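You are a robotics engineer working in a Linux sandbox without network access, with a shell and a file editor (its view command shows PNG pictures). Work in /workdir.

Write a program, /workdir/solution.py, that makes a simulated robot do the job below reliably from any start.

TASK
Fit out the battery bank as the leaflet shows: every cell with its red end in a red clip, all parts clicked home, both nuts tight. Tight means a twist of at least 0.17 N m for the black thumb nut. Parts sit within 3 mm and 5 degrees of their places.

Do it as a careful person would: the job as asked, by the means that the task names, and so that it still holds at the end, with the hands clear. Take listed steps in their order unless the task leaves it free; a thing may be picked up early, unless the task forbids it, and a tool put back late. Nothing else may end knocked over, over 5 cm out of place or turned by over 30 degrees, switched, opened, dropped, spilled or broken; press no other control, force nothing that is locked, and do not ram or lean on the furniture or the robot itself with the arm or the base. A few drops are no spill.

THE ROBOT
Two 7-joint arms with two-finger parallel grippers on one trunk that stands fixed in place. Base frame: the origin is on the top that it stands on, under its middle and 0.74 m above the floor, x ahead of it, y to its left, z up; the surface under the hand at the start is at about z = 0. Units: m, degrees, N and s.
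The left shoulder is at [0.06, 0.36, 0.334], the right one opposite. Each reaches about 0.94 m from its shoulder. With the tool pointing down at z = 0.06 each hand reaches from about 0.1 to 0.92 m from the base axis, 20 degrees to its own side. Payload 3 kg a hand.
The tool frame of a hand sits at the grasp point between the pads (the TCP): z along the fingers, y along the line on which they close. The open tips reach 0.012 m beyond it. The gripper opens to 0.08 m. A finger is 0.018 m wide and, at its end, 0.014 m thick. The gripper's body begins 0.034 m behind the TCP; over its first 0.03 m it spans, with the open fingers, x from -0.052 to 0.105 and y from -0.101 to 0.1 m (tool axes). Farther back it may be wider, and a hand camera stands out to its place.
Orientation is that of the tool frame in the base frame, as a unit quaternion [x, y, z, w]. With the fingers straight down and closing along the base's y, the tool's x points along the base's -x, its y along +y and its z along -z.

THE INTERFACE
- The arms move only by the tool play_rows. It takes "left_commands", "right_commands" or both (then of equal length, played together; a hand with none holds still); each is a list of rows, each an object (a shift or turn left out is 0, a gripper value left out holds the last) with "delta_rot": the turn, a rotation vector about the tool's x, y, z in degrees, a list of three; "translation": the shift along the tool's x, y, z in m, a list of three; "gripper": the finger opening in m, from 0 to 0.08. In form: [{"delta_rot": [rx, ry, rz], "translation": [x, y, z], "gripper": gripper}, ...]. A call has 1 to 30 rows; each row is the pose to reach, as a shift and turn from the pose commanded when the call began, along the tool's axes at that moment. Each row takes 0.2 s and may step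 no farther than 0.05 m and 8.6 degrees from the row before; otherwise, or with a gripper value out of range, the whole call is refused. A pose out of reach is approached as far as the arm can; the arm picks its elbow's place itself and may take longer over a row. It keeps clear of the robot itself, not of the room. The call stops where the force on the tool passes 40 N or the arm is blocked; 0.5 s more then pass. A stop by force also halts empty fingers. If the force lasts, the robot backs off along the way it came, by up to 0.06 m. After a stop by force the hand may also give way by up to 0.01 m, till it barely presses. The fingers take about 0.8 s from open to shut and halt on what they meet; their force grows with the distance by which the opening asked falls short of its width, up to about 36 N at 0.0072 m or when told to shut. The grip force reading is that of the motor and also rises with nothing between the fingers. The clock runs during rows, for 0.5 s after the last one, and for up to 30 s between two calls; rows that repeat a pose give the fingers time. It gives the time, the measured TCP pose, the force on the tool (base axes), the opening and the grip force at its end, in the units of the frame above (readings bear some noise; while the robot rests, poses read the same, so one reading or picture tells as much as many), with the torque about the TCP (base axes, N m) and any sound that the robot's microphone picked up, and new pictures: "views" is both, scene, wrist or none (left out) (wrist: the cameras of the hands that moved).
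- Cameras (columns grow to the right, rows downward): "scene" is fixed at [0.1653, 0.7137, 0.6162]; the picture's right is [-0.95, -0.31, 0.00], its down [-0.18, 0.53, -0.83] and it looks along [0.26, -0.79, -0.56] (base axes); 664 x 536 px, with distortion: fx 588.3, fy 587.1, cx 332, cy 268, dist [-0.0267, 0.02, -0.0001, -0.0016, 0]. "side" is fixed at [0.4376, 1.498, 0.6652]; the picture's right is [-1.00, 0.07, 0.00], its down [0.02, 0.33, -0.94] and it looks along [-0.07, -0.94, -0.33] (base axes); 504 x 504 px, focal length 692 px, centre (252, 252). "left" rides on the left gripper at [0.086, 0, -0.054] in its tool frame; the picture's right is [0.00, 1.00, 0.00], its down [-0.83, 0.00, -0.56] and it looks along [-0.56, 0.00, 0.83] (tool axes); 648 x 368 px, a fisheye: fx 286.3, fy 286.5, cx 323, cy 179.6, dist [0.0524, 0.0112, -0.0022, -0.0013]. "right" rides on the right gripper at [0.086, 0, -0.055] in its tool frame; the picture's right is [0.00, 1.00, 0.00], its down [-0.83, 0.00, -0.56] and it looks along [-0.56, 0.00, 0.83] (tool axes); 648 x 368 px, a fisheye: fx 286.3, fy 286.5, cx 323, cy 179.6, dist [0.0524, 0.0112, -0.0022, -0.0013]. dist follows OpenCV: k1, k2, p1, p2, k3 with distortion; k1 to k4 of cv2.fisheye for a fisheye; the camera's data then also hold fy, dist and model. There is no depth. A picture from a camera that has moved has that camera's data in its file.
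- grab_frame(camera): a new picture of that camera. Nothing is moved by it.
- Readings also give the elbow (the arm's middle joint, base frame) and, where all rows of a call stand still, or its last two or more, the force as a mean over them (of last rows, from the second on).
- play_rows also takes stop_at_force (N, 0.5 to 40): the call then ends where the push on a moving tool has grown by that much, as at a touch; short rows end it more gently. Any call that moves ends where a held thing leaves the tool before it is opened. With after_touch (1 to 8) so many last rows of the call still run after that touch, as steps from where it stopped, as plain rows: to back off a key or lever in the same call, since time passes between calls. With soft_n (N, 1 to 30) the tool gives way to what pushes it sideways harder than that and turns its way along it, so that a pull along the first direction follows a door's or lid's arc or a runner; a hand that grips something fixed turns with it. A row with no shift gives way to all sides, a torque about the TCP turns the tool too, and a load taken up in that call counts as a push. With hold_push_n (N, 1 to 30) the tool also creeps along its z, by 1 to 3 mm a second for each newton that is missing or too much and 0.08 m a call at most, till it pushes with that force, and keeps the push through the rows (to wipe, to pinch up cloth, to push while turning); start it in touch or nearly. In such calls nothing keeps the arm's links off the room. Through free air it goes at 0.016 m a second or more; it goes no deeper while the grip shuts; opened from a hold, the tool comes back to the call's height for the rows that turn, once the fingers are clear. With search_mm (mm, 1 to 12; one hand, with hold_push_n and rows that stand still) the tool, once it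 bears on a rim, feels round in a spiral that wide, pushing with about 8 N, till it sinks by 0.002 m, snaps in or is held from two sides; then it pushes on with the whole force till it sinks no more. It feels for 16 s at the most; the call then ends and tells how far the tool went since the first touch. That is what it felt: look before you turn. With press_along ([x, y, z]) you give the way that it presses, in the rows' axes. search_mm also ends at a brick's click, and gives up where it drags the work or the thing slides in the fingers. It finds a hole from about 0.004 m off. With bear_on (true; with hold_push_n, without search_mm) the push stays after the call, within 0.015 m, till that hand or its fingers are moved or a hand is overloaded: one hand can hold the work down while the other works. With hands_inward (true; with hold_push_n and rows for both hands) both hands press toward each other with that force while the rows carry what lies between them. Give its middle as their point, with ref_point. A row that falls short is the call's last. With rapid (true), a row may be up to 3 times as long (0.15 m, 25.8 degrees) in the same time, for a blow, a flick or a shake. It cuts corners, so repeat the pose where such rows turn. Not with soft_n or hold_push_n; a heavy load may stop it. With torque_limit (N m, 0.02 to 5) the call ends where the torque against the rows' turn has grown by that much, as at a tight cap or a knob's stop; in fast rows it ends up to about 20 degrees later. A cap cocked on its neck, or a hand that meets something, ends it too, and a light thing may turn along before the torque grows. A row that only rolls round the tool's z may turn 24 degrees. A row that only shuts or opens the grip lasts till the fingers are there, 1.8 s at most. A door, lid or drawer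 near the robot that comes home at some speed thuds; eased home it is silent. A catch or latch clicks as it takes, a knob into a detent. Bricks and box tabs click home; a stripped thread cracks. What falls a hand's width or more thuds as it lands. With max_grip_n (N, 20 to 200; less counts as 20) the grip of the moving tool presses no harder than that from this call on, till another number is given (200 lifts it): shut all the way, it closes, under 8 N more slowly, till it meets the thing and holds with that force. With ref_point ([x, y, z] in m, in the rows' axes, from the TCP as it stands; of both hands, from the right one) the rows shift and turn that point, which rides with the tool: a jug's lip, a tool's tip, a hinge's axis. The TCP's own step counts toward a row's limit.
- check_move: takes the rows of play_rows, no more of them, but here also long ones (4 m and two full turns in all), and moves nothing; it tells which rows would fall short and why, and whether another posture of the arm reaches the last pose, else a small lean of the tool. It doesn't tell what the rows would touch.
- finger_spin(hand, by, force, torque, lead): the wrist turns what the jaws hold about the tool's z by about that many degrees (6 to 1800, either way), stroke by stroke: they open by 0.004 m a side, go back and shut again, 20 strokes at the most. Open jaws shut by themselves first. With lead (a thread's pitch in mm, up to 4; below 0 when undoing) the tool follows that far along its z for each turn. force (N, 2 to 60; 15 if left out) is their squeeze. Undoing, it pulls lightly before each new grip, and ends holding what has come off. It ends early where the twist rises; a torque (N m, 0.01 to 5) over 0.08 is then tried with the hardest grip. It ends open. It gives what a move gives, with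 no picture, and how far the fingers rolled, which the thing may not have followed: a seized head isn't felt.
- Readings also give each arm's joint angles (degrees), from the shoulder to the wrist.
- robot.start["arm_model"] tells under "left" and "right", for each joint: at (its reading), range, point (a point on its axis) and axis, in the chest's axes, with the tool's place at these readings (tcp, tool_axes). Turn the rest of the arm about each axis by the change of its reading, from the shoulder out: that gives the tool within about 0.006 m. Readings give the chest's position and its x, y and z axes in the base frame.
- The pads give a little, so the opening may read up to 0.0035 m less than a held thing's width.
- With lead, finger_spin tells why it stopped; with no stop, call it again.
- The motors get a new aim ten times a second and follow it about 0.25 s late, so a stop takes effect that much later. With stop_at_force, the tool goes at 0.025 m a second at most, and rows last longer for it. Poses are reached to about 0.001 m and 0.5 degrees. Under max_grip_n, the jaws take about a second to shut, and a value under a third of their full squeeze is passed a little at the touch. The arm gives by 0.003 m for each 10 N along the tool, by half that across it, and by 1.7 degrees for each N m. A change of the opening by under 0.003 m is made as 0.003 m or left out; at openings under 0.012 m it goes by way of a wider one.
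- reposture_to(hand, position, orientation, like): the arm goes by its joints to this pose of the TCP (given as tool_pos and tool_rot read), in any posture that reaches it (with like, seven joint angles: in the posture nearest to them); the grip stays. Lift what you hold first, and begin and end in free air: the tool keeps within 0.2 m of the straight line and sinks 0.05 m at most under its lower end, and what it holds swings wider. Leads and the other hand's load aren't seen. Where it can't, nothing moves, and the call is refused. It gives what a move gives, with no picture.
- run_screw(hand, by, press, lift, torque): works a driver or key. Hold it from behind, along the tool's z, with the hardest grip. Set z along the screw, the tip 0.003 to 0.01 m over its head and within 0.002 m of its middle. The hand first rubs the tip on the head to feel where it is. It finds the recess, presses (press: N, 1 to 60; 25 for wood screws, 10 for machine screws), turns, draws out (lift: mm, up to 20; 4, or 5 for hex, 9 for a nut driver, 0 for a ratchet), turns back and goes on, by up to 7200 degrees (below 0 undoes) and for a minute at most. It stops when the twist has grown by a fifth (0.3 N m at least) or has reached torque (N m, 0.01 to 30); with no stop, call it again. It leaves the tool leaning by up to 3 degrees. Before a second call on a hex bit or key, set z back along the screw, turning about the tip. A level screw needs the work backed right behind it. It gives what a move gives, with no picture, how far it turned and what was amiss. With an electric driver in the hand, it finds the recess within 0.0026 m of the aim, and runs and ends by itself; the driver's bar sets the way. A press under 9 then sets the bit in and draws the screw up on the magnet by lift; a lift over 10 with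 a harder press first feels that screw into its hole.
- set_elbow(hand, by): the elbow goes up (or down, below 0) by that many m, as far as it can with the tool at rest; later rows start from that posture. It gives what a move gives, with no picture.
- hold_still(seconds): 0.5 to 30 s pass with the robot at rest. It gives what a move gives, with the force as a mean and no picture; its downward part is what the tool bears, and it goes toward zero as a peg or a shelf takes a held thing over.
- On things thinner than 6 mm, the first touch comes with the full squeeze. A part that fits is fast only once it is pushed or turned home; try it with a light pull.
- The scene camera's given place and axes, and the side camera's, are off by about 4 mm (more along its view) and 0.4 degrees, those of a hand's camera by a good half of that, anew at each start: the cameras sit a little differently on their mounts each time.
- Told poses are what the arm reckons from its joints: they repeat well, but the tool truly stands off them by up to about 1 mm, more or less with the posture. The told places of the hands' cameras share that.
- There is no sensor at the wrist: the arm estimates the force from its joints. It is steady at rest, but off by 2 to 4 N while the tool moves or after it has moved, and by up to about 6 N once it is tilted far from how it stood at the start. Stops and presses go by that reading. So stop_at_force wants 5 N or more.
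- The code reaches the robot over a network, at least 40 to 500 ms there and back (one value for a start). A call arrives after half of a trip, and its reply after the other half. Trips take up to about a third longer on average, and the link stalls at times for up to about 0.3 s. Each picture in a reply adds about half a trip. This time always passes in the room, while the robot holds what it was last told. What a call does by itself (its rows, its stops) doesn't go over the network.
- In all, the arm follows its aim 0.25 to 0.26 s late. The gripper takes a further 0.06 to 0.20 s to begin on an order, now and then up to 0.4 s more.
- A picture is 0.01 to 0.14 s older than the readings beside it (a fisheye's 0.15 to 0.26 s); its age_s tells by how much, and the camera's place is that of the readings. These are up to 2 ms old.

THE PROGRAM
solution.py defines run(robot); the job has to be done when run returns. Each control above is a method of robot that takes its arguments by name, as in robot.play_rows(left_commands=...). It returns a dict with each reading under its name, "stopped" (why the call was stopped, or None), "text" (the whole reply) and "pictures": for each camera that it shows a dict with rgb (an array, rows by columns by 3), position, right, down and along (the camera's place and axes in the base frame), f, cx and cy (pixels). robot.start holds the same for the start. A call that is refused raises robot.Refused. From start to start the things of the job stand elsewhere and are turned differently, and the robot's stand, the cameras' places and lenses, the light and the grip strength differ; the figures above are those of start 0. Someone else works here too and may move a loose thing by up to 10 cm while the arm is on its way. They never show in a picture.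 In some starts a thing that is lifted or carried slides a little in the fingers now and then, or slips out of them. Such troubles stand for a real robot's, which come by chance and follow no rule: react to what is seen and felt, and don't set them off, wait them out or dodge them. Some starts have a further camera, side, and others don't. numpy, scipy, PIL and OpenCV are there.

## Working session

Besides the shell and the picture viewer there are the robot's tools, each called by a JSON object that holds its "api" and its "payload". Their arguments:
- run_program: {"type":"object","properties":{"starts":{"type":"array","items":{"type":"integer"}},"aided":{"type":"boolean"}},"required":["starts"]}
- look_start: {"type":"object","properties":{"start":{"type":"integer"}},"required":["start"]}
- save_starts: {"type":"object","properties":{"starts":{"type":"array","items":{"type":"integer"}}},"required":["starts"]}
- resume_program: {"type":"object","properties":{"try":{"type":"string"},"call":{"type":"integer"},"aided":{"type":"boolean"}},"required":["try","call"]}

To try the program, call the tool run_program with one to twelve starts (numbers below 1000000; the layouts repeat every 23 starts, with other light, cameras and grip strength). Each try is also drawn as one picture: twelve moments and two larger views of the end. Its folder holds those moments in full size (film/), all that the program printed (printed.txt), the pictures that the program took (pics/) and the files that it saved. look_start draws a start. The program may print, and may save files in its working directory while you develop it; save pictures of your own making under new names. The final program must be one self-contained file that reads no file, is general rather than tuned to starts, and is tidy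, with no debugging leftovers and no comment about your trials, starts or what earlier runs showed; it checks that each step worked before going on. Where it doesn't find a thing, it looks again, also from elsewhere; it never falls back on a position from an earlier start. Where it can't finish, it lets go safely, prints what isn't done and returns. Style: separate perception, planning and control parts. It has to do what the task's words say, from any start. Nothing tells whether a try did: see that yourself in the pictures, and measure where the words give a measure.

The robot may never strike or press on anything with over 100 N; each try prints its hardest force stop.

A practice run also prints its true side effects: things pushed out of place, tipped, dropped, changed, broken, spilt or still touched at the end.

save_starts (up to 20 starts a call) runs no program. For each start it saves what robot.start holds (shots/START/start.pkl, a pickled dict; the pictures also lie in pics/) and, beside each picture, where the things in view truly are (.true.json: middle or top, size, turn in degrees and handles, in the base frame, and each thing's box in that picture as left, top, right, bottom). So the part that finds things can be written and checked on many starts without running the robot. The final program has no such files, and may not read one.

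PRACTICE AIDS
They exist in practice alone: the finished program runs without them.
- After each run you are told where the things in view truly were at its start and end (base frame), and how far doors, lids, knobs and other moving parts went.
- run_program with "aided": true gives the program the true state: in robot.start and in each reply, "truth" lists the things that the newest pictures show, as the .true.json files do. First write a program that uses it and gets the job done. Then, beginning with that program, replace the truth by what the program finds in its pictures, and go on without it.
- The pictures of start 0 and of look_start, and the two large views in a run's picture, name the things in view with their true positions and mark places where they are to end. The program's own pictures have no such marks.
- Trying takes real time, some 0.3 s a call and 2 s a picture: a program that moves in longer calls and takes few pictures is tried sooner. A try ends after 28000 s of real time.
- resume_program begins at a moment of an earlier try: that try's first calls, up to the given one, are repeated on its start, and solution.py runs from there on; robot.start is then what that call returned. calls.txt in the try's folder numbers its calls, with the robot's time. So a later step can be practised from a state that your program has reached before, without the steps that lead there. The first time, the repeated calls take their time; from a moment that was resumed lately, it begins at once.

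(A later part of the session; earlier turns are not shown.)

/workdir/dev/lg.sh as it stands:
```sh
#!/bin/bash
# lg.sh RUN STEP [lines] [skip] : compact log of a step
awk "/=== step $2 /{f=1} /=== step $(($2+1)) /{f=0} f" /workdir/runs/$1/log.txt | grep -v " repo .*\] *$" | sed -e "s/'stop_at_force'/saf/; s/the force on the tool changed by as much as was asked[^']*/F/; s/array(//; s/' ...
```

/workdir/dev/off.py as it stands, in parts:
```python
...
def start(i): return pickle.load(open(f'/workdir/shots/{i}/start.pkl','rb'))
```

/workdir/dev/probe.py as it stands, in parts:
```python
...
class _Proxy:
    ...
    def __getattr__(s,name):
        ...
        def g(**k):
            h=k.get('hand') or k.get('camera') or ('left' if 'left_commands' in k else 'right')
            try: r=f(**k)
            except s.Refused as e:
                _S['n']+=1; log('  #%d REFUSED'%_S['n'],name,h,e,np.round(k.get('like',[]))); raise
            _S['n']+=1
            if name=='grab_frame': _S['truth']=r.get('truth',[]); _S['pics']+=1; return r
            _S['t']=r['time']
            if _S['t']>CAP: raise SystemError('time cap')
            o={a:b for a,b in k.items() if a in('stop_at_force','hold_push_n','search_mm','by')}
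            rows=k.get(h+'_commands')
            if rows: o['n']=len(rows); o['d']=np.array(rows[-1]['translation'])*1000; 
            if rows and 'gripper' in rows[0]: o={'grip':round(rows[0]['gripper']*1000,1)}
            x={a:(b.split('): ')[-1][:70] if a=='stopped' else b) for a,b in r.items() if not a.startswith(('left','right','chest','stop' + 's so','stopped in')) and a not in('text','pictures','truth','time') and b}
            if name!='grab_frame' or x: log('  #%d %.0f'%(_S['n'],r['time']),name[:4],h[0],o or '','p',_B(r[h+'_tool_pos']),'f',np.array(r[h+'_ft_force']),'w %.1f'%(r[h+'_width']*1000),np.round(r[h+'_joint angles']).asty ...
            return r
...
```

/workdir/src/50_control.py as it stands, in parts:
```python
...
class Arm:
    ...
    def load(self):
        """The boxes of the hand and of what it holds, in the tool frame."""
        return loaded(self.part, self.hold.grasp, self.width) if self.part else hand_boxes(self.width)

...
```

View /workdir/view/a.png

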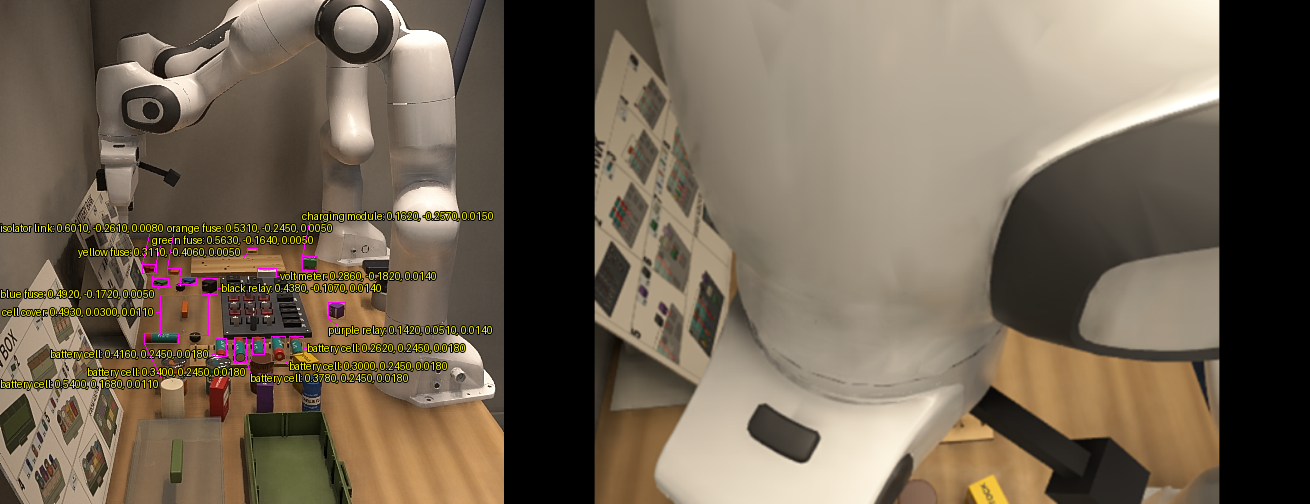

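```bash
cd /workdir; dev/lg.sh 023_start32 13 75 | cut -c1-200
```

```text
=== step 13 yellow fuse call 571 t 1424
inspect yellow fuse [83.6 -230.5 4.5] -> yellow fuse [84.2 -230. 4.4] cr 1.01 lead 314 flat 1 err [1.3 0.1 -0.5] tilt 90/90 2.5s view 577
plan yellow fuse 58 [(r, 29, 39, 15), (l, 9, None, False)] 3.7s
 #578 1441 play r {grip: 39.0} p [131.7 -258.5 95.5] f [0. 1.1 1. ] w 39.2 
last look yellow fuse view 581 [-2.1 -1. -0.2] q 0.87 err [-0.8 -0.9 -0.7] tilt 90/90
 #582 1448 play r {saf: 8, n: 6, d: [13.2, 1.7, 48. ])} p [84. -237.6 17.6] f [0.8 1.9 4.5] w 39.2 {stopped: F}
 #583 1450 play r {n: 4, d: [-11.9, 0.6, -46.4])} p [83.1 -238. 65.2] f [1.1 0.3 0.6] w 39.2 
TROUBLE the right hand got no hold of the yellow fuse
inspect yellow fuse [84.2 -230. 4.4] -> yellow fuse [83.5 -230.6 4.5] cr 1.13 lead 296 flat 1 err [0.5 -0.6 -0.5] tilt 90/90 2.9s view 591
plan yellow fuse 50 None 6.0s
 #592 1471 play r {grip: 45.0} p [87.9 -242.2 104.2] f [-0.5 1.1 1.5] w 45.1 
last look yellow fuse view 595 [-1.3 -1.1 -0.1] q 0.84 err [-0.8 -1.7 -0.6] tilt 90/90
 #596 1480 play r {saf: 8, n: 6, d: [1.5, 1.3, 50. ])} p [82.2 -233. 14. ] f [0.7 1.2 1.2] w 45.1 
 #597 1482 play r {grip: 0.0} p [82.2 -233. 14. ] f [0.8 1.2 1.1] w 28.3 
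 #598 1484 play r {n: 7, d: [0.2, -0.3, -50. ])} p [81.8 -233.5 63.5] f [1.5 1.4 1.1] w 28.3 
plan yellow fuse 100 [(r, 29, 45, 30), (l, 29, None, False)] 0.8s
 #601 1493 play r {saf: 7, n: 17, d: [-0.6, -0.6, 59.9])} p [-223.6 -322.9 13.8] f [2.2 -0.2 1.6] w 28.3 {stopped: F}
 #602 1494 play r {grip: 41.0} p [-223.6 -322.8 13.7] f [1.8 -0.2 1.5] w 41.3 
 #603 1497 play r {n: 7, d: [-0.3, -0.2, -60. ])} p [-223.3 -323.2 73.4] f [1. 1. 2.1] w 41.3 
inspect yellow fuse [-223.7 -321.7 4.2] -> yellow fuse [-221.2 -321.2 4.5] cr 1.20 lead 560 flat 1 err [0.3 -0.1 -0.5] tilt 90/90 2.5s view 609
plan yellow fuse 100 [(r, 29, 45, 30), (l, 29, None, False)] 2.0s
 #610 1510 play r {grip: 45.0} p [-271.9 -341.2 95.5] f [0. -0.9 1.9] w 45.1 
last look yellow fuse view 612 [-1.3 0.5 -0. ] q 0.85 err [-1. 0.4 -0.5] tilt 90/90
 #613 1517 play r {saf: 8, n: 6, d: [-24.3, 1.3, 43.4])} p [-215.2 -314.7 15.9] f [1.4 1.1 1.8] w 45.1 
 #614 1518 play r {grip: 0.0} p [-215.2 -314.7 16.1] f [1.6 0.9 2.1] w 28.0 
 #615 1520 play r {n: 7, d: [25. , -0.3, -43.3])} p [-215.5 -314.2 66.1] f [0.4 1. 0.3] w 28.0 
plan yellow fuse 1 [(r, 29, None, False), (l, 29, None, False)] 0.8s
held yellow fuse view 618 [-0.6 1.7 -1.3 -0.1 -2.1 0.1] q 0.74 err [1.4 0.5 -0.9] tilt 35/33 0.4s
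taking anew: none
plan yellow fuse 1 [(r, 29, None, False), (l, 29, None, False)] 0.7s
held yellow fuse view 620 [-0.2 -0.2 -0.5 0.1 0.7 -0.1] q 0.71 err [1.3 -0.1 -1.1] tilt 60/59 0.4s
last look yellow fuse view 623 [-1.3 -0.2 1. ] q 0.80 err [-0.1 -0.3 -0.1] tilt 60/59
 #624 1540 play l {saf: 8, n: 6, d: [0.2, 2.1, 50.7])} p [39.3 319.3 197. ] f [1. -1.5 3.6] w 39.2 
 #625 1542 play l {grip: 0.0} p [39.5 319.2 196.7] f [2.3 -1.4 3.6] w 28.0 
 #626 1543 play r {grip: 40.0} p [37.6 286.1 194.1] f [-0.2 0.3 0.5] w 40.3 
 #627 1545 play r {n: 6, d: [0.1, -0.1, -50. ])} p [48.2 239.9 208.4] f [0.1 -0.1 -0.5] w 40.3 
plan yellow fuse 1 [(l, 29, None, False), (l, 29, 39, 15)] 0.0s
 #629 REFUSED reposture_to left it found no way there; nothing moved [24. 26. 39. 106. 6. 40. -109.]
 #632 REFUSED reposture_to left it found no way there; nothing moved [42. 56. 40. 87. -44. 38. -173.]
 #634 REFUSED reposture_to left it found no way there; nothing moved [42. 56. 40. 87. -44. 38. -173.]
 #636 REFUSED reposture_to left it found no way there; nothing moved [42. 56. 40. 87. -44. 38. -173.]
 #638 REFUSED reposture_to left it found no way there; nothing moved [42. 56. 40. 87. -44. 38. -173.]
 #639 1564 play l {n: 4, d: [2.1, 19.3, 26.8])} p [-81.1 89.6 102.8] f [0.2 -0.9 1.2] w 28.0 
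held yellow fuse view 640 [-0.1 0.3 -0.2 -0.3 -2. 0.2] q 0.55 err [-0.4 0.6 0.1] tilt 3/2 0.3s
socket [-0.3 0.5 0. ]
 #641 1565 play l {saf: 8, n: 4, d: [-6.6, 4.5, 33.3])} p [-81.1 89.6 103. ] f [0.1 -0.8 1.3] w 28.0 
 #642 1572 play l {saf: 24, n: 30, d: [-13.5, -1.2, 50.8])} p [-81.8 86.2 64.1] f [-2.6 -2.3 23.2] w 28.0 
 #643 1573 play l {saf: 24, n: 4, d: [-1.8, -0.2, 6.8])} p [-81.9 84.8 63.2] f [-2.5 -3. 30.6] w 28.0 
 #644 1574 play l {n: 8, d: [15.6, 6.5, -50.1])} p [-81.8 85. 63.1] f [-2.6 -3.8 18.8] w 28.0 
held yellow fuse view 645 [0.9 -0.3 -1.3 0.3 -8.9 -0.2] q 0.81 err [-0.8 1.7 -1.4] tilt 10/10 0.3s
plan yellow fuse 1 [(l, 29, None, False), (l, 29, 39, 26)] 0.0s
 #646 REFUSED reposture_to left it found no way there; nothing moved [41. 54. 36. 94. -48. 20. -169.]
 #647 REFUSED reposture_to left it found no way there; nothing moved [43. 56. 36. 90. -46. 27. -170.]
 #648 1577 play l {n: 2, d: [-3.5, -3.2, 17.8])} p [-81.5 80.5 57. ] f [-8.1 -5.6 39.6] w 28.7 
 #649 1578 repo l p [-80.5 79.6 55.2] f [-3.1 0.2 3.9] w 28.3 [44 60 34 87 -46 25 -168] {stopped: the force on the tool passed its limit at 40 N (the readings are from , 
TROUBLE the left arm was stopped on its way
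 #650 1579 play l {grip: 0.0} p [-80.5 79.6 55.2] f [-3.4 0.3 3.6] w 28.3 
plan yellow fuse 1 [(l, 29, None, False), (r, 9, None, False)] 2.1s
 #651 1582 repo l p [-79.5 82.9 65.2] f [1.1 -1.5 2.1] w 28.3 [42 59 37 87 -41 29 -168] {stopped: the force on the tool passed its limit at 44 N (the readings are from , 
TROUBLE the left arm was stopped on its way
 #652 1583 play l {grip: 0.0} p [-79.5 82.9 65.2] f [2.1 -0.6 2.6] w 28.3 
plan yellow fuse 212 [(l, 29, 45, 15), (l, 29, 39, 15)] 0.7s
 #655 1596 play l {saf: 7, n: 17, d: [-26.3, 0.3, 53.7])} p [183.9 208.6 38.3] f [-0.2 -1.4 1.8] w 28.3 
 #656 1597 play l {grip: 41.0} p [183.9 208.6 38.4] f [-0.1 -1.5 1.8] w 41.3 
 #657 1599 play l {n: 7, d: [26.1, -0. , -54. ])} p [183.4 208.8 98.2] f [1.7 -1.7 1.1] w 41.3 
inspect yellow fuse [188.2 211.6 21.4] -> yellow fuse [194.3 219.4 4.5] cr 1.25 lead 609 flat 1 err [-0.6 -0.5 -0.5] tilt 90/90 2.2s view 664
plan yellow fuse 2 [(r, 29, 45, 30), (l, 29, None, False)] 1.3s
 #667 1618 play r {grip: 45.0} p [24.4 87.2 491.1] f [-0.4 0.6 0. ] w 45.1 
last look yellow fuse view 670 [-0.6 0.2 -0.2] q -0.08 err [-1.3 -0.3 -0.7] tilt 90/90
 #671 1626 play r {saf: 8, n: 6, d: [-25.8, -0. , 43. ])} p [186.5 211.2 16. ] f [-0.5 0. 2.5] w 45.1 
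 #672 1628 play r {grip: 0.0} p [186.6 211.2 16.1] f [-0.4 -0.1 2.7] w 27.6 
 #673 1630 play r {n: 7, d: [24.4, 0.2, -43.6])} p [186.3 210.9 65.8] f [0. 0.1 1.6] w 27.6 
plan yellow fuse 1 [(r, 29, None, False), (l, 29, None, False)] 0.9s
held yellow fuse view 676 [0.9 2.1 0.2 0. -0.6 -0. ] q 0.70 err [1.8 0.3 -0.7] tilt 33/32 0.5s
last look yellow fuse view 678 [-2.1 -0.5 2.1] q 0.75 err [-0.3 -0.2 1.4] tilt 33/32
```

```bash
cd /workdir; awk '/=== step 7 /{f=1} /=== step 9 /{f=0} f' runs/023_start32/log.txt | sed -e "s/'stop_at_force'/saf/; s/the force on the tool changed by as much as was asked[^']*/F/; s/array(//; s/'//g; s/  */ /g; s/\[ /[/g" | cut -c1-150 | sed -n '10,24p;48,72p'; python - <<'E'
import pickle
s=pickle.load(open('/workdir/shots/0/start.pkl','rb')); print([j['range'] for j in s['arm_model']['left']['joints']] if 'joints' in s['arm_model']['left'] else s['arm_model']['left'])
E
cat src/40_kinematics.py | sed -n 1,60p
```

```text
 #269 534 play r {grip: 0.0} p [161.1 -211.9 13.6] f [1.7 0.2 1.4] w 23.1 
 #270 536 play r {n: 7, d: [-0. , 0.1, -50. ])} p [161.1 -211.9 64.2] f [2. 0.4 0. ] w 23.1 
plan nut 1 [(r, 24, None, False), (r, 24, 34, 0)] 0.1s
 #271 538 repo r p [-0.5 -95.5 105.6] f [2.4 1. 0. ] w 23.1 [-61 -5 30 167 8 18 -69] 
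held nut view 272 [-0.2 -0.3 -0.5 0. 2. 0. ] q 0.74 0.4s
 #273 541 play r {saf: 8, n: 3, d: [-0.2, 0.2, 23.2])} p [0.1 -94.6 81.2] f [1.4 0.2 1.8] w 23.1 
 #274 542 play r {saf: 8, n: 14, d: [0.8, 0.1, 23.7])} p [-0.8 -95.2 78.8] f [-1.4 0.3 3.2] w 23.1 {stopped: F}
 #275 544 play r {n: 4, d: [-1.2, -0.2, -25.6])} p [0.2 -94.9 104.3] f [0.9 -0.5 0.4] w 23.1 
held nut view 276 [0.1 0.2 0. 0. 0.2 0. ] q 0.75 0.4s
 #277 546 play r {saf: 8, n: 3, d: [1.4, 0.1, 21.9])} p [-0.1 -95.7 82.1] f [0.2 -0.2 2. ] w 23.1 
 #278 548 play r {saf: 6, n: 14, d: [1. , -0.1, 23.8])} p [-0.7 -95.9 78.7] f [0.6 0.6 3.2] w 23.1 {stopped: F}
 #279 552 play r {hold_push_n: 12, search_mm: 3.0, n: 3, d: [0., 0., 0.])} p [-2.1 -94.8 70.8] f [0.6 0.5 2.9] w 23.1 {stopped: it sank and bears agai
 #280 553 play r {saf: 8, n: 8, d: [0.5, 0. , 13.3])} p [-2.1 -94.8 70.8] f [1.1 1.7 2.7] w 23.1 {stopped: F}
 #281 615 fing r {by: 1000.0} p [-0.4 -93.1 67.4] f [0.3 -0.4 0.5] w 37.1 {fingers rolled: 1000.0, strokes: 7}
 #282 679 fing r {by: 1000.0} p [-1.1 -93.9 66.2] f [1.6 0.7 0.1] w 37.1 {fingers rolled: 990.0, strokes: 7}
 #303 762 play l {grip: 0.0} p [38.7 309.4 189.1] f [2.2 -0.8 5.8] w 23.4 
 #304 764 play r {grip: 34.6} p [36.9 296.6 190.4] f [1.5 -1. 1.2] w 35.0 
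 #305 766 play r {n: 6, d: [-0. , -0.1, -50. ])} p [30.2 247. 193.3] f [0.9 0.7 -0.1] w 35.0 
plan nut 1 [(l, 24, None, False), (r, 24, None, False)] 0.6s
 #306 769 repo r p [23.9 86.3 491.5] f [0.2 0.5 0.5] w 35.0 [0 -45 -1 135 0 90 -45] 
 #307 772 repo l p [106.8 370.5 301.6] f [0.1 -2.5 5.8] w 23.4 [7 14 24 133 110 79 -66] 
 #308 775 repo l p [37.1 310.8 238.9] f [1.9 -1.3 6. ] w 23.4 [6 18 39 137 127 63 -130] 
held nut view 309 [0.1 -1.5 -0.9 0.1 1.2 0. ] q 0.39 0.8s
 #310 779 repo r p [35.3 251.5 239.4] f [1.9 -1.5 -0.7] w 35.0 [-90 -5 82 160 85 98 -36] 
last look nut view 311 [1.7 -0.8 0.1] q 0.66 
 #312 783 play r {saf: 8, n: 6, d: [-1.2, 1.2, 49.3])} p [37.8 300.3 240.7] f [0. -0.1 0.7] w 35.0 
 #313 784 play r {grip: 0.0} p [37.2 300.7 240.1] f [-1. -0.1 1. ] w 23.1 
 #314 785 play l {grip: 34.6} p [36.6 311.6 238.9] f [1.8 -1.7 6.3] w 34.3 
 #315 787 play l {n: 6, d: [0.4, -0.5, -50.8])} p [36.1 362.1 239.8] f [2.7 -2.8 4.8] w 34.3 
plan nut 1 [(r, 24, None, False), (r, 24, 34, 0)] 0.1s
 #316 791 repo l p [25.2 808.8 490.8] f [0.5 -0.1 0.4] w 34.3 [1 -45 0 135 0 90 -45] 
 #317 793 repo r p [77.5 92.3 179.2] f [1.2 1.2 1.7] w 23.1 [-72 -12 56 154 60 67 -5] 
 #318 795 repo r p [0.3 93.3 105.9] f [1.2 0.6 1.2] w 23.1 [-60 -37 82 171 70 39 15] 
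held nut view 319 [0.1 1.3 -0.5 -0.1 3. 0. ] q 0.53 1.0s
 #320 798 play r {saf: 8, n: 3, d: [-0.3, -1.6, 22.2])} p [-1. 91.7 84. ] f [0.1 -0.1 2.4] w 23.1 
 #321 799 play r {saf: 8, n: 14, d: [1.4, 0.1, 25.1])} p [-1.2 92. 81.8] f [0. 0.2 3.3] w 23.1 {stopped: F}
 #322 801 play r {n: 4, d: [-1.3, 0.3, -23.9])} p [-0.5 92. 105.5] f [1.9 0.5 0.6] w 23.1 
held nut view 323 [-0.3 -0.1 0.4 0.1 -0.7 0. ] q 0.51 1.0s
 #324 804 play r {saf: 8, n: 3, d: [1.8, -0.1, 21.4])} p [-1.1 92.9 84.2] f [0.4 1.3 2.9] w 23.1 
 #325 805 play r {saf: 6, n: 14, d: [1. , -0. , 24.3])} p [-0.6 93.7 80.1] f [2.2 5. 1.4] w 23.1 {stopped: F}
{'at': [16.11, 7.21, 4.61, 116.35, -0.7, 56.46, 21.04], 'range': [[-164.0, 164.0], [-99.0, 99.0], [-164.0, 164.0], [6.0, 174.0], [-164.0, 164.0], [-33.0, 179.0], [-209.0, 119.0]], 'point': [[0.06, 0.36, 0.0], [0.06, 0.36, 0.0], [0.0981, 0.349, 0.3135], [0.1746, 0.32, 0.3032], [0.5162, 0.1895, 0.1598], [0.5162, 0.1895, 0.1598], [0.5983, 0.1578, 0.0528]], 'axis': [[0.0, 0.0, -1.0], [0.2775, 0.9607, 0.0], [-0.1206, 0.0348, -0.9921], [0.3532, 0.9355, -0.0101], [-0.7778, 0.2996, 0.5525], [0.3596, 0.9331, 0.0001], [-0.0001, -0.0001, 1.0]], 'slides': [False, False, False, False, False, False, False], 'tcp': [0.5983, 0.1578, -0.0472], 'tool_axes': [[-1.0, 0.0005, -0.0001], [0.0005, 1.0, 0.0001], [0.0001, 0.0001, -1.0]]}
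# ======================================================================================
# Planning: the arm and its clearance
# ======================================================================================

def spin(axis, angles):
    """Rotation matrices about the x (0) or z (2) axis for an array of angles in degrees."""
    a = np.radians(angles)
    i, j = (axis + 1) % 3, (axis + 2) % 3
    R = np.zeros(np.shape(a) + (3, 3))
    R[..., axis, axis] = 1
    R[..., i, i] = R[..., j, j] = np.cos(a)
    R[..., j, i] = np.sin(a)
    R[..., i, j] = -R[..., j, i]
    return R


# The posture in which an idle arm waits.
READY = np.array([0.0, -45, 0, 135, 0, 90, 0])


class ArmModel:
    """Kinematics and bulk of one arm. The left arm is the mirror image of the right one."""

    # Per joint: offset, twist and rise (modified Denavit-Hartenberg), sign and zero of the reading.
    JOINTS = ((0, 0, 0, 1, 0), (0, -90, 0, 1, 0), (0, 90, 0.316, 1, 0), (0.0825, 90, 0, -1, 0),
              (-0.0825, -90, 0.384, 1, 0), (0, 90, 0, -1, 180), (0.088, 90, 0, 1, 45))
    TOOL = shift(z=0.207) @ turn(EZ, 135)
    # The sixth joint's reading at which the hand's flange comes too near the forearm.
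    WRIST_FOLD = -13
    # Balls that enclose the links: link, x, y, z, radius (mm). Link 0 is the foot.
    BALLS = np.array([
        (0, 6, 0, -287, 65), (0, 5, 0, -242, 66), (0, 6, 0, -217, 64), (0, -70, 0, -290, 72),
        (1, 0, 0, -180, 62), (1, 0, 0, -135, 62), (1, 0, -22, -95, 60), (1, 0, -50, -50, 58),
        (1, 0, -72, 0, 59), (1, 0, -25, 0, 60),
        (2, 0, 0, 25, 60), (2, 0, 0, 72, 59), (2, 0, -50, 50, 58), (2, 0, -95, 22, 60),
        (2, 0, -135, 0, 60), (2, 0, -178, 0, 60),
        (3, 0, 0, -100, 60), (3, 10, 10, -58, 60), (3, 48, 38, -25, 58), (3, 82, 58, 0, 57),
        (3, 82, 20, 0, 58),
        (4, 0, 0, 20, 58), (4, 0, 0, 58, 57), (4, -35, 25, 38, 58), (4, -72, 58, 10, 60),
        (4, -82, 100, 0, 60),
        (5, 0, 0, -240, 58), (5, 0, 12, -200, 58), (5, 0, 50, -160, 44), (5, 0, 75, -122, 36),
        (5, 0, 87, -85, 34), (5, 0, 88, -48, 40), (5, 0, 82, 0, 50), (5, 0, 40, 0, 52),
        (6, 0, 0, 0, 52), (6, 45, 10, 5, 52), (6, 88, 42, 0, 50), (6, 88, 0, 0, 50),
        (6, 88, -35, 0, 48),
        (7, 0, 0, 75, 48), (7, 45, 45, 85, 34)], float)
    LINK = BALLS[:, 0].astype(int)
    RADIUS = BALLS[:, 4] * MM

    def __init__(self, start, hand):
        model = start["arm_model"][hand]
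        self.limits = np.array(model["range"], float)
        self.limits[5, 0] = max(self.limits[5, 0], self.WRIST_FOLD)
        self.shoulder = np.array(start["chest position"]) + model["point"][0]
        self.mirror = np.array([1.0, -1.0 if hand == "left" else 1.0, 1.0])

    def forward(self, joints):
        """Tool frames (n, 4, 4) and ball centres (n, m, 3) for rows of joint angles."""
        joints = np.atleast_2d(joints)
        R = np.tile(np.eye(3), (len(joints), 1, 1))
        p = np.zeros((len(joints), 3))
```

```bash
cd /workdir; for s in 37 26 35 32; do grep -B14 " fing " runs/023_start$s/log.txt | grep " repo \| fing " | sed -e "s/'//g; s/  */ /g; s/\[ /[/g; s/f \[[^]]*\]//; s/the force on the tool passed its limit at/F/; s/(the readings are from//" | cut -c1-140; done; cat src/46_grasps.py src/48_plans.py
```

```text
 #332 734 repo r p [0.3 -95.3 105.8]  w 23.4 [11 -6 -48 167 -15 18 68] 
 #342 822 fing r {by: 1000.0} p [-0. -93.7 66.4]  w 37.1 {fingers rolled: 494.0, strokes: 9}
 #343 891 fing r {by: 1000.0} p [-0.3 -93.6 68.2]  w 36.0 {fingers rolled: 1000.0, strokes: 7}
 #344 917 fing r {by: 1000.0} p [-0. -93. 72.7]  w 23.0 {stopped: F 40 N  , fingers rolled: 372.0, strokes: 3}
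 #345 944 fing r {by: 1000.0} p [0.1 -92.8 73.1]  w 23.0 {stopped: F 40 N  , fingers rolled: 341.0, strokes: 3}
 #802 2090 repo r p [84.3 -55.3 129.6]  w 22.7 [78 -16 -105 147 -6 45 -41] 
 #803 2093 repo r p [1.3 93.2 106.5]  w 22.7 [122 32 -100 171 66 35 -42] 
 #813 2156 fing r {by: 1000.0} p [-0.5 94.1 67.7]  w 23.0 {stopped: the arm has no room for the strokes, fingers rolled: 384.0, strokes: 8}
 #814 2181 fing r {by: 1000.0} p [-0.5 94.4 68.1]  w 23.0 {stopped: F 40 N  , fingers rolled: 87.0, strokes: 6}
 #815 2210 fing r {by: 1000.0} p [0. 93.9 67.8]  w 23.0 {stopped: the arm has no room for the strokes, fingers rolled: 75.0, strokes: 6}
 #816 2213 fing r {by: 1000.0} p [0.1 93.8 67.4]  w 23.0 {stopped: the arm has no room for the strokes, strokes: 3}
 #288 559 repo r p [-0.8 -93.3 109. ]  w 22.7 [-79 -39 84 169 70 41 -2] 
 #298 636 fing r {by: 1000.0} p [-0.5 -94.5 74.8]  w 22.7 {stopped: F 40 N  , fingers rolled: 830.0, strokes: 6}
 #299 663 fing r {by: 1000.0} p [-0.6 -95.1 76.2]  w 22.7 {stopped: F 40 N  , fingers rolled: 132.0, strokes: 4}
 #300 676 fing r {by: 1000.0} p [-0.9 -95.2 76.2]  w 22.7 {stopped: the arm has no room for the strokes, fingers rolled: 1.0, strokes: 4}
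 #301 679 fing r {by: 1000.0} p [-1.1 -95.2 76.7]  w 22.7 {stopped: F 40 N  , fingers rolled: 21.0, strokes: 1}
 #673 1361 repo l p [22.6 706. 491.2]  w 34.2 [1 -45 0 135 0 90 -44] 
 #674 1363 repo r p [113.5 148.7 137.4]  w 23.2 [108 44 -84 142 61 59 75] 
 #675 1365 repo r p [-0.2 94.9 105.2]  w 23.2 [134 36 -94 167 70 39 65] 
 #685 1392 fing r {by: 1000.0} p [-1.6 92.7 73.3]  w 23.0 {stopped: F 40 N  , fingers rolled: 44.0, strokes: 2}
 #686 1408 fing r {by: 1000.0} p [-1.8 93.3 78.5]  w 22.7 {stopped: F 55 N  , fingers rolled: 179.0, strokes: 3}
 #687 1469 fing r {by: 1000.0} p [-0.6 93.1 79.9]  w 35.6 {fingers rolled: 1000.0, strokes: 7}
 #688 1534 fing r {by: 1000.0} p [-0.4 93.6 77.7]  w 35.3 {stopped: the twist at the wrist rose to the torque asked for, fingers rolled: 897
 #490 572 repo r p [194.4 -181.5 251.7]  w 39.6 [16 -4 1 136 -9 46 7] 
 #491 574 repo r p [163.5 -212.3 64.8]  w 39.6 [-13 19 22 144 -21 19 -21] 
 #496 582 repo r p [164.8 -67.6 137.4]  w 22.8 [-14 15 41 138 -20 28 -39] 
 #497 585 repo r p [-0.5 -94.5 104.9]  w 22.8 [-61 17 89 161 -44 25 -52] 
 #501 651 fing r {by: 1000.0} p [0.6 -93.8 69.7]  w 36.0 {fingers rolled: 1000.0, strokes: 7}
 #502 713 fing r {by: 1000.0} p [0.7 -93.3 67.5]  w 35.6 {fingers rolled: 990.0, strokes: 7}
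 #503 746 fing r {by: 1000.0} p [0.9 -93.8 67.4]  w 36.6 {stopped: the twist at the wrist rose to the torque asked for, fingers rolled: 172.
 #516 762 repo r p [210.6 -22.9 140.3]  w 23.1 [26 17 4 132 -10 19 6] 
 #517 764 repo r p [-0.7 93.5 105.5]  w 23.1 [32 16 22 138 -13 27 4] 
 #527 840 fing r {by: 1000.0} p [0.7 93.8 70.4]  w 37.0 {fingers rolled: 1000.0, strokes: 7}
 #528 903 fing r {by: 1000.0} p [0.4 93.7 68. ]  w 37.0 {fingers rolled: 950.0, strokes: 6}
 #529 944 fing r {by: 1000.0} p [0.7 93.3 67.7]  w 35.6 {stopped: the twist at the wrist rose to the torque asked for, fingers rolled: 208.0
 #271 538 repo r p [-0.5 -95.5 105.6]  w 23.1 [-61 -5 30 167 8 18 -69] 
 #281 615 fing r {by: 1000.0} p [-0.4 -93.1 67.4]  w 37.1 {fingers rolled: 1000.0, strokes: 7}
 #282 679 fing r {by: 1000.0} p [-1.1 -93.9 66.2]  w 37.1 {fingers rolled: 990.0, strokes: 7}
 #283 719 fing r {by: 1000.0} p [-1.2 -93.5 67.8]  w 36.7 {stopped: the twist at the wrist rose to the torque asked for, fingers rolled: 184
 #316 791 repo l p [25.2 808.8 490.8]  w 34.3 [1 -45 0 135 0 90 -45] 
 #317 793 repo r p [77.5 92.3 179.2]  w 23.1 [-72 -12 56 154 60 67 -5] 
 #318 795 repo r p [0.3 93.3 105.9]  w 23.1 [-60 -37 82 171 70 39 15] 
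 #328 836 fing r {by: 1000.0} p [-0.7 94.5 75.5]  w 22.7 {stopped: F 40 N  , fingers rolled: 350.0, strokes: 4}
 #329 863 fing r {by: 1000.0} p [-0.5 94.7 80.3]  w 22.7 {stopped: F 40 N  , fingers rolled: 402.0, strokes: 4}
 #330 913 fing r {by: 1000.0} p [-1.6 95.4 81.8]  w 0.0 {stopped: F 40 N  , fingers rolled: 578.0, strokes: 5}
 #331 915 fing r {by: 1000.0} p [-1.7 95.5 81.8]  w 0.0 {stopped: the jaws are shut, and hold nothing}
# ======================================================================================
# Planning: grasps
# ======================================================================================

class Grasps:
    """Ways to pinch a part: tool frames in the part's frame, with the width and the weakness of each."""

    # How far the fingertips reach over the faces, and how far beside their middle (mm).
    BITES = (4, 5.5, 7.5, 10, 13, 17)
    ASIDES = (0, -3, 3, -6, 6, -13, 13, -22, 22)

    def __init__(self, frames, widths, costs):
        self.frames, self.widths, self.costs = np.reshape(frames, (-1, 4, 4)), np.array(widths), np.array(costs)

    def __getitem__(self, chosen):
        return Grasps(self.frames[chosen], self.widths[chosen], self.costs[chosen])

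    def turned(self, twins):
        """These grasps on the part turned in each of the ways that leave it the same."""
        return Grasps(twins[:, None] @ self.frames, np.tile(self.widths, len(twins)), np.tile(self.costs, len(twins)))

    @staticmethod
    @functools.cache
    def of(kind):
        rows = []
        for pinch in (*kind.pinches, *kind.makeshift):
            axis, middle, size = pinch
            half, closing = np.array(size) / 2, np.eye(3)[axis]
            makeshift = any(pinch is other for other in kind.makeshift)
            for angle, side, aside in itertools.product(range(0, 360, 15), (1, -1), Grasps.ASIDES):
                ahead = turn(closing, angle)[:3, :3] @ np.roll(closing, 1)
                across = np.cross(closing, ahead)
                if abs(aside) > max(np.abs(across) @ half - 7, 0):
                    continue
                ends = (np.array([-half, half]) - aside * across) / np.where(np.abs(ahead) < 1e-9, 1e-9, ahead)
                enter, leave = ends.min(0).max(), ends.max(0).min()
                for bite in Grasps.BITES:
                    if enter < leave and bite <= leave - enter + 7:
                        point = middle + aside * across + (enter + bite - FINGER_REACH / MM) * ahead
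                        ideal = min(13, leave - enter + 3)
                        cost = abs(aside) / 12 + 0.12 * abs(bite - ideal) + 0.45 * max(min(7, ideal) - bite, 0) + 2 * makeshift
                        rows.append((aimed(point * MM, ahead, side * closing), size[axis] * MM, cost))
        grasps = Grasps(*zip(*rows))
        hands = placed(hand_boxes(grasps.widths + 0.001), grasps.frames)
        grasps = grasps[least_gaps(hands, np.array(kind.shape.boxes(np.eye(4))), 0.001) > 0]
        return grasps.turned(kind.twins[:max(len(kind.twins) // 2, 1)])


def swept(boxes, length):
    """The room that a hand's boxes take while it backs away along its z."""
    boxes = boxes.copy()
    boxes[..., 3, 2] -= length / 2
    boxes[..., 4, 2] += length / 2
    return boxes


def loaded(kind, grasp, width):
    """The boxes of a hand and of the part that it holds, in the tool frame."""
    return np.r_[hand_boxes(width), kind.shape.boxes(inv(grasp))]


def lean_of(tools):
    """The degrees by which tools lean from pointing straight down."""
    return np.degrees(np.arccos(np.clip(-tools[..., 2, 2], -1, 1)))


def bearing_of(T):
    """A key that is the same for frames that are turned alike."""
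    return tuple(np.round(T[:3, 1:3].ravel() * 12 + 0.1).astype(int))
# ======================================================================================
# Planning: from where a part is to its place
# ======================================================================================

HANDS = ("left", "right")
OTHER = {"left": "right", "right": "left"}


class Hold:
    """One hand's grasp on a part at one spot, and the straight way that the hand comes and goes by."""

    def __init__(self, hand, grasp, width, cost=0.0, tool=None, opening=None, ways=(), seats=False):
        self.hand, self.grasp, self.width, self.cost = hand, grasp, width, cost
        self.tool, self.opening, self.ways, self.seats = tool, opening, ways, seats
        self.way = self.path = self.room = self.tried = None

    @property
    def hover(self):
        return moved(self.tool, self.way)

    def family(self):
        """Holds of one family are so alike that the arm reaches all of them or none."""
        return self.tool is not None and (self.hand, self.seats, bearing_of(self.tool))


class Planner:
    """Chooses grasps and postures that bring one part to its place, by way of the other hand if need be."""

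    HOVER = 0.05
    SEAT_HOVER = 0.04
    PASS_OPENING = 0.011
    # The clearance wanted between two hands that pass a part, and the least that will do.
    PASS_ROOMS = (0.0035, 0.002)

    def __init__(self, models, boxes, joints, kind, place, barred=()):
        self.models, self.joints, self.kind, self.place = models, joints, kind, place
        self.boxes = np.array(list(boxes) + POLE + [b for model in models.values() for b in foot_boxes(model)])
        self.alone = {hand: Space(models[hand], boxes) for hand in HANDS}
        self.spaces = {hand: self.alone[hand].beside(models[OTHER[hand]], READY, hand_boxes(FULL_OPENING))
                       for hand in HANDS}
        self.grasps = Grasps.of(kind)
        self.barred, self.misses = barred, collections.Counter()
        self.reached_seats, self.takers = functools.cache(self.reached_seats), functools.cache(self.takers)

    def openings(self, tools, widths, spares, least, wanted):
        """For each tool frame: the best opening beyond the part's width (0 if none has the least room), and its cost."""
        openings, costs = np.zeros(len(tools)), np.full(len(tools), np.inf)
        for spare in spares:
            narrow = 60 * (spares[0] - np.minimum(spare, FULL_OPENING - widths))
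            todo = np.flatnonzero((costs > narrow) & (widths + spares[-1] <= FULL_OPENING))
            wide = np.minimum(widths[todo] + spare, FULL_OPENING)
            room = least_gaps(placed(hand_boxes(wide), tools[todo]), self.boxes, 0.004)
            cost = np.where(room > least, narrow[todo] + 400 * np.maximum(wanted - room, 0), np.inf)
            better = cost < costs[todo]
            openings[todo[better]], costs[todo[better]] = wide[better], cost[better]
        return openings, costs

    def picks(self, pose):
        """The holds on a part that lies at this pose, best first."""
        tools = pose @ self.grasps.frames
        keep = (lean_of(tools) < 66) & (np.abs(tools[:, 2, 1]) < 0.6)
        keep[keep] = floor_gaps(placed(hand_boxes(self.grasps.widths[keep]), tools[keep])) > 0.0008
        grasps, tools = self.grasps[keep], tools[keep]
        openings, tight = self.openings(tools, grasps.widths, (0.016, 0.010, 0.0065, 0.004), 0.0008, 0.003)
        costs = grasps.costs + (lean_of(tools) / 35) ** 2 + 4 * np.abs(tools[:, 2, 1]) + tight
        return [Hold(hand, grasps.frames[k], grasps.widths[k], costs[k], tools[k], openings[k],
                     [unit(EZ * up - tools[k, :3, 2]) * self.HOVER for up in ((100, 0.5) if abs(tools[k, 2, 1]) < 0.1 else (0,))])
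                for k in np.argsort(costs) if openings[k] for hand in HANDS]

    def seatings(self, grasps, twins):
        """The ways to put the part in its place with these grasps: grasp number, tool, opening and cost."""
        tools = (self.place @ twins)[:, None] @ grasps.frames
        slant = np.abs(tools[..., 2, 1])
        off_middle = np.linalg.norm((tools[..., :3, 3] + 0.006 * tools[..., :3, 2] - self.place[:3, 3])[..., :2], axis=-1)
        allowed = (lean_of(tools) < (4 if self.kind is NUT else 50)) & (off_middle < 0.016) & (slant < (0.55 if self.kind is CELL else 0.2))
        index = np.nonzero(allowed)[1]
        grasps, tools = grasps[index], tools[allowed]
        openings, tight = self.openings(tools, grasps.widths, (0.010, 0.006, 0.0025), 0.0002, 0)
        costs = grasps.costs + (lean_of(tools) / 18) ** 2 + 100 * off_middle[allowed] + 3 * slant[allowed] + tight / 2
        return [(index[k], tools[k], openings[k], costs[k]) for k in np.argsort(costs) if openings[k]]

    def seat(self, hand, grasp, width, tool, opening, cost):
        return Hold(hand, grasp, width, cost, tool, opening, (EZ * self.SEAT_HOVER,), seats=True)

    def seat_holds(self):
        return [self.seat(hand, self.grasps.frames[k], self.grasps.widths[k], *rest)
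                for k, *rest in self.seatings(self.grasps, self.kind.twins[:1]) for hand in HANDS]

    def posture_costs(self, hand, postures, room):
        """What speaks against each posture: a long way, joints near their ends, a straight elbow, little room."""
        return (0.25 * effort(self.joints[hand], postures) + 0.15 * effort(READY, postures)
                + 0.12 * np.maximum(16 - self.models[hand].spare(postures), 0)
                + 0.04 * np.maximum(70 - postures[:, 3], 0) + 40 * np.maximum(0.03 - room, 0))

    def path_along(self, space, joints, tools, load):
        """The postures by which an arm follows a row of tool frames from a posture, if it has room to."""
        path = space.model.follow(joints, tools)
        if path is None or space.model.spare(path).min() < 1.2 or path[:, 3].min() < 36 or space.link_room(path, load).min() < 0:
            return None
        return path

    def find_path(self, space, hold):
        """Gives a hold the way and the postures by which the arm comes to it; returns their cost, or None."""
        load = hand_boxes(hold.opening)
        postures = space.model.postures(hold.tool, 1.5, 2.5)
        postures = postures[postures[:, 3] > 40]
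        if not len(postures):
            return None
        rows = [(way, np.array([moved(hold.tool, way * share) for share in np.linspace(0, 1, 5)])) for way in hold.ways]
        rows = [(way, tools) for way, tools in rows if space.hand_room(tools, load, 0.002).min() >= 0]
        if not rows:
            return None
        postures = postures[np.argsort(self.posture_costs(hold.hand, postures, 1))]
        postures = postures[np.unique(np.geomspace(1, len(postures), 40).round().astype(int)) - 1]
        room = space.link_room(postures, load)
        costs = self.posture_costs(hold.hand, postures, room)
        usable = [k for k in np.argsort(costs) if room[k] > 0.002]
        for (way, tools), k in itertools.product(rows, usable[:9:3] + usable[9::6]):
            path = self.path_along(space, postures[k], tools, load)
            if path is not None:
                hold.way, hold.path = way, path[::-1]
                return costs[k]
        return None

    def reaches(self, hold):
        """Whether the arm can come to a hold on the bench; the hold then has its path."""
        if hold.tool is not None and not hold.tried and hold.family not in self.barred and self.misses[hold.family] < 4:
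            space = self.spaces[hold.hand]
            if not (hold.seats and self.kind is NUT) or self.can_spin(space, hold):
                hold.cost += 0.4 * (self.find_path(space, hold) or 0)
            hold.tried = True
            self.misses[hold.family] += hold.path is None
        return hold.tool is None or hold.path is not None

    @staticmethod
    def can_spin(space, hold):
        tools = hold.tool @ np.array(turns_about(EZ, 24))
        return space.hand_room(tools, hand_boxes(hold.opening)).min() > 0

    def passable(self, giver, frames, widths):
        """For each of the grasps: the clearance of the two hands while it takes the part from the giver."""
        frames = inv(giver.grasp) @ frames
        coming = placed(swept(hand_boxes(np.minimum(widths + self.PASS_OPENING, FULL_OPENING)), self.HOVER), frames)
        room = least_gaps(coming, hand_boxes(giver.width), 0.006)
        fit = room > 0
        leaving = swept(hand_boxes(min(giver.width + self.PASS_OPENING, FULL_OPENING)), self.HOVER)
        room[fit] = np.minimum(room[fit], least_gaps(placed(hand_boxes(widths[fit]), frames[fit]), leaving, 0.006))
        for k in np.flatnonzero(fit) if self.barred else ():
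            room[k] *= bearing_of(frames[k]) not in self.barred
        return room

    def in_air(self, hold, pose):
        """A hand's grasp on a part that is held out at this pose, as a hold that is come to from behind."""
        tool = pose @ hold.grasp
        return Hold(hold.hand, hold.grasp, hold.width, 0, tool, min(hold.width + self.PASS_OPENING, FULL_OPENING),
                    (-tool[:3, 2] * self.HOVER,))

    def find_path_beside(self, taking, joints):
        """Finds the taker's path while the giver stands in this posture."""
        return self.find_path(self.alone[taking.hand].beside(self.models[OTHER[taking.hand]], joints, np.zeros((0, 5, 3))), taking)

    def meeting(self, giver, taker):
        """Where two hands pass the part: the giver's and the taker's hold there, with their paths."""
        first, second = (giver, taker) if giver.hand == "left" else (taker, giver)
        a, b = first.grasp[:3, 2], second.grasp[:3, 2]
        if a @ b > 0.9:
            return None
        own = inv(aimed(self.kind.middle, a + b + 1e-3 * first.grasp[:3, 0], b - a))
        found = []
        for height, ahead, side, roll, yaw, lean in MEETING_SPOTS:
            pose = shift(ahead, side + 0.4 * self.place[1, 3], height) @ turn(EZ, yaw) @ turn(EX, lean) @ turn(EY, 180 + roll) @ own
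            holds = giving, taking = self.in_air(giver, pose), self.in_air(taker, pose)
            if any(h.family in self.barred or self.alone[h.hand].hand_room(h.tool[None], loaded(self.kind, h.grasp, h.opening))[0] < 0.025
                   for h in holds):
                continue
            giving.cost = self.find_path(self.spaces[giver.hand], giving)
            taking.cost = giving.cost and self.find_path_beside(taking, giving.path[-1])
            if taking.cost:
                taking.room = self.passable(giver, taker.grasp[None], np.array([taker.width]))[0]
                found.append(holds)
                if len(found) == 3:
                    break
        return min(found, key=lambda holds: holds[0].cost + holds[1].cost, default=None)

    def taking_anew(self, giver, taking, pose):
        """The taker's hold now that the part is seen to be at this pose in the giver's hand; None if it no longer fits."""
        room = self.passable(giver, taking.grasp[None], np.array([taking.width]))[0]
        hold = self.in_air(taking, pose)
        if room > min(self.PASS_ROOMS[0], taking.room) - 0.0008 and self.find_path_beside(hold, self.joints[giver.hand]):
            return hold
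        return None

    def direct(self, starts):
        """The best two holds by which the hand that has the part puts it in its place."""
        grasps = Grasps([s.grasp for s in starts], [s.width for s in starts], [s.cost for s in starts])
        found = {}
        for k, *rest in self.seatings(grasps, self.kind.twins):
            start = starts[k]
            seat = self.seat(start.hand, start.grasp, start.width, *rest)
            if found and (len(found) > 7 or rest[-1] > min(cost for cost, _ in found.values()) - 0.3):
                break
            if (start.family, seat.family) not in found and self.reaches(start) and self.reaches(seat):
                found[start.family, seat.family] = seat.cost + start.cost - grasps.costs[k], [start, seat]
        return min(found.values(), key=lambda c: c[0], default=(0, None))[1]

    def reached_seats(self, hand):
        """The best seat holds that an arm reaches, of as many families as can be."""
        seats = []
        for alike, seat in itertools.product((6, 24), self.seat_holds):
            if (seat.hand == hand and len(seats) < 48 and seat not in seats
                    and sum(other.family == seat.family for other in seats) < alike and self.reaches(seat)):
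                seats.append(seat)
        return seats

    def takers(self, hand, passes, least):
        """The grasps of a hand from which the part gets to its place with no or one more pass, each with all its costs."""
        seats = self.reached_seats(OTHER[hand] if passes else hand)
        if not passes:
            return Grasps([s.grasp for s in seats], [s.width for s in seats], [s.cost for s in seats])
        middles = self.grasps[self.grasps.costs < 1.9]
        middles = middles[np.random.default_rng(0).permutation(len(middles.costs))[:2000]]
        onward = np.full(len(middles.costs), np.inf)
        for seat in seats[::len(seats) // 24 + 1]:
            onward = np.minimum(onward, seat.cost + self.pass_costs(seat, middles, least))
        middles.costs = middles.costs + onward
        return middles[np.argsort(middles.costs)[:min(np.isfinite(onward).sum(), 600 // len(self.kind.twins))]]

    def pass_costs(self, hold, grasps, least):
        room = self.passable(hold, grasps.frames, grasps.widths)
        return np.where(room > least, 300 * (0.006 - room), np.inf)

    def chains(self, starts, passes, least):
        """Pairs of a first hold and the other hand's that takes the part from it, with so many passes to come; best first."""
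        found, tried = [], 0
        for start in starts:
            takers = self.takers(OTHER[start.hand], passes, least)
            if tried > 60 or (len(found) > 5 and start.cost + takers.costs.min(initial=9) > min(found, key=lambda c: c[0])[0]):
                break
            if len(takers.costs) and self.reaches(start):
                tried += 1
                takers = takers.turned(self.kind.twins)
                costs = start.cost + takers.costs + self.pass_costs(start, takers, least)
                best = {bearing_of(takers.frames[k]): k for k in np.argsort(costs)[:np.isfinite(costs).sum()][200::-1]}
                found += [(costs[k], start, Hold(OTHER[start.hand], takers.frames[k], takers.widths[k]))
                          for k in sorted(best.values(), key=costs.__getitem__)[:6 if len(starts) == 1 else 2]]
        return [holds for _, *holds in sorted(found, key=lambda c: c[0])]

    def has_plan(self, pose):
        """Whether the part could be brought to its place if it lay at this pose."""
        self.misses.clear()
        return self.plan(self.picks(pose))[0] is not None

    def plan(self, starts, passed=False):
        """One of these holds and the next on the way to the part's place, with the meeting of the hands if that is a pass.

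        Two roomy passes are better than a tight one, unless the part has been passed already.
        """
        holds = self.direct(starts) if starts else None
        ways = [(passes, least) for least in self.PASS_ROOMS for passes in (0, 1)]
        return (holds, None) if holds else self.passing(starts, sorted(ways, key=lambda way: passed * way[0]))

    def passing(self, starts, ways):
        """The first pass from hand to hand, by the first way that works: a number of later passes and a least clearance."""
        for passes, least in ways:
            for holds in self.chains(starts, passes, least)[:8]:
                meeting = self.meeting(*holds)
                if meeting and (not passes or self.passing(holds[1:], [(0, least)])[0]):
                    return holds, meeting
        return None, None


# Spots for passing a part, nearest first: height, x and y (m), then roll, yaw and lean (degrees).
MEETING_SPOTS = sorted(itertools.product((0.19, 0.24, 0.3), (0.38, 0.45), (0.0, -0.1, 0.1), (0, -35, 35, 70, -70), (0, -25, 25), (0, -20, 20)),
                       key=lambda s: 12 * s[0] + 4 * abs(s[1] - 0.38) + 6 * abs(s[2]) + (abs(s[3]) + 2 * abs(s[4]) + 2 * abs(s[5])) / 80)[:150]
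```

```bash
cd /workdir; grep "bearings" runs/023_start26/log.txt | cut -c1-900; dev/lg.sh 023_start26 6 20;  grep -n "cover" src/*.py | cut -c1-170 | head -20; grep -n "COVER" src/3*.py | cut -c1-170
```

```text
bearings [ 343.8 -347.2    0. ] 22s [('cell', (-222, 183, 11), 1.0), ('cell', (72, 191, 20), 0.8), ('cell', (-4, 191, 18), 0.7), ('cell', (35, 195, 17), 0.8), ('cell', (-43, 195, 16), 0.9), ('cell', (156, 114, 11), 0.9), ('orange fuse', (252, -314, 6), 0.9), ('cover', (172, -13, 14), 1.2), ('black relay', (199, -205, 14), 0.6), ('nut', (198, -151, 9), 1.1), ('nut', (215, -248, 7), 0.8), ('purple relay', (-270, -230, 14), 0.9), ('volt meter', (42, -421, 16), 1.0), ('green fuse', (-195, -88, 6), 0.9), ('charging module', (-190, -279, 21), 0.9), ('yellow fuse', (188, -367, 4), 1.1), ('blue fuse', (-41, -503, 6), 1.1), ('isolator link', (116, -181, 10), 0.8)]
=== step 6 cover call 171 t 331
inspect orange fuse [252.2 -314. 5.9] -> orange fuse [252. -314.4 4.5] cr 1.12 lead 540 flat 1 err [0.2 1.3 -0.5] tilt 90/90 4.6s view 182
inspect orange fuse [225.5 -310.9 21.3] -> orange fuse [252. -314.2 4.5] cr 1.11 lead 527 flat 1 err [0.2 1.5 -0.5] tilt 90/90 3.3s view 265
src/22_parts.py:59:COVER = Kind("cover", [block((0, 0, 12.5), (12.6, 59.5, 19), rounding=1.8), block((0, 0, 1.5), (104, 212, 3), "clear")],
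src/30_camera.py:125:        """Adds the pixels that a shape covers to a mask."""
src/32_fit.py:112:def covered(view, sums, solid, poses, sides=1.0):
src/32_fit.py:113:    """For many poses at once: the sum of an evidence map over the pixels that a convex solid covers.
src/36_poses.py:17:    """A function of many frames at the part's middle: the area (mm2) of its colours that it covers, less that of others."""
src/36_poses.py:24:    return lambda frames: sum(covered(view, sums, solid, frames, sides) for view, sums, solid, sides in layers)
src/58_fitting.py:140:    def recover(self):
src/58_fitting.py:168:                self.recover()
```

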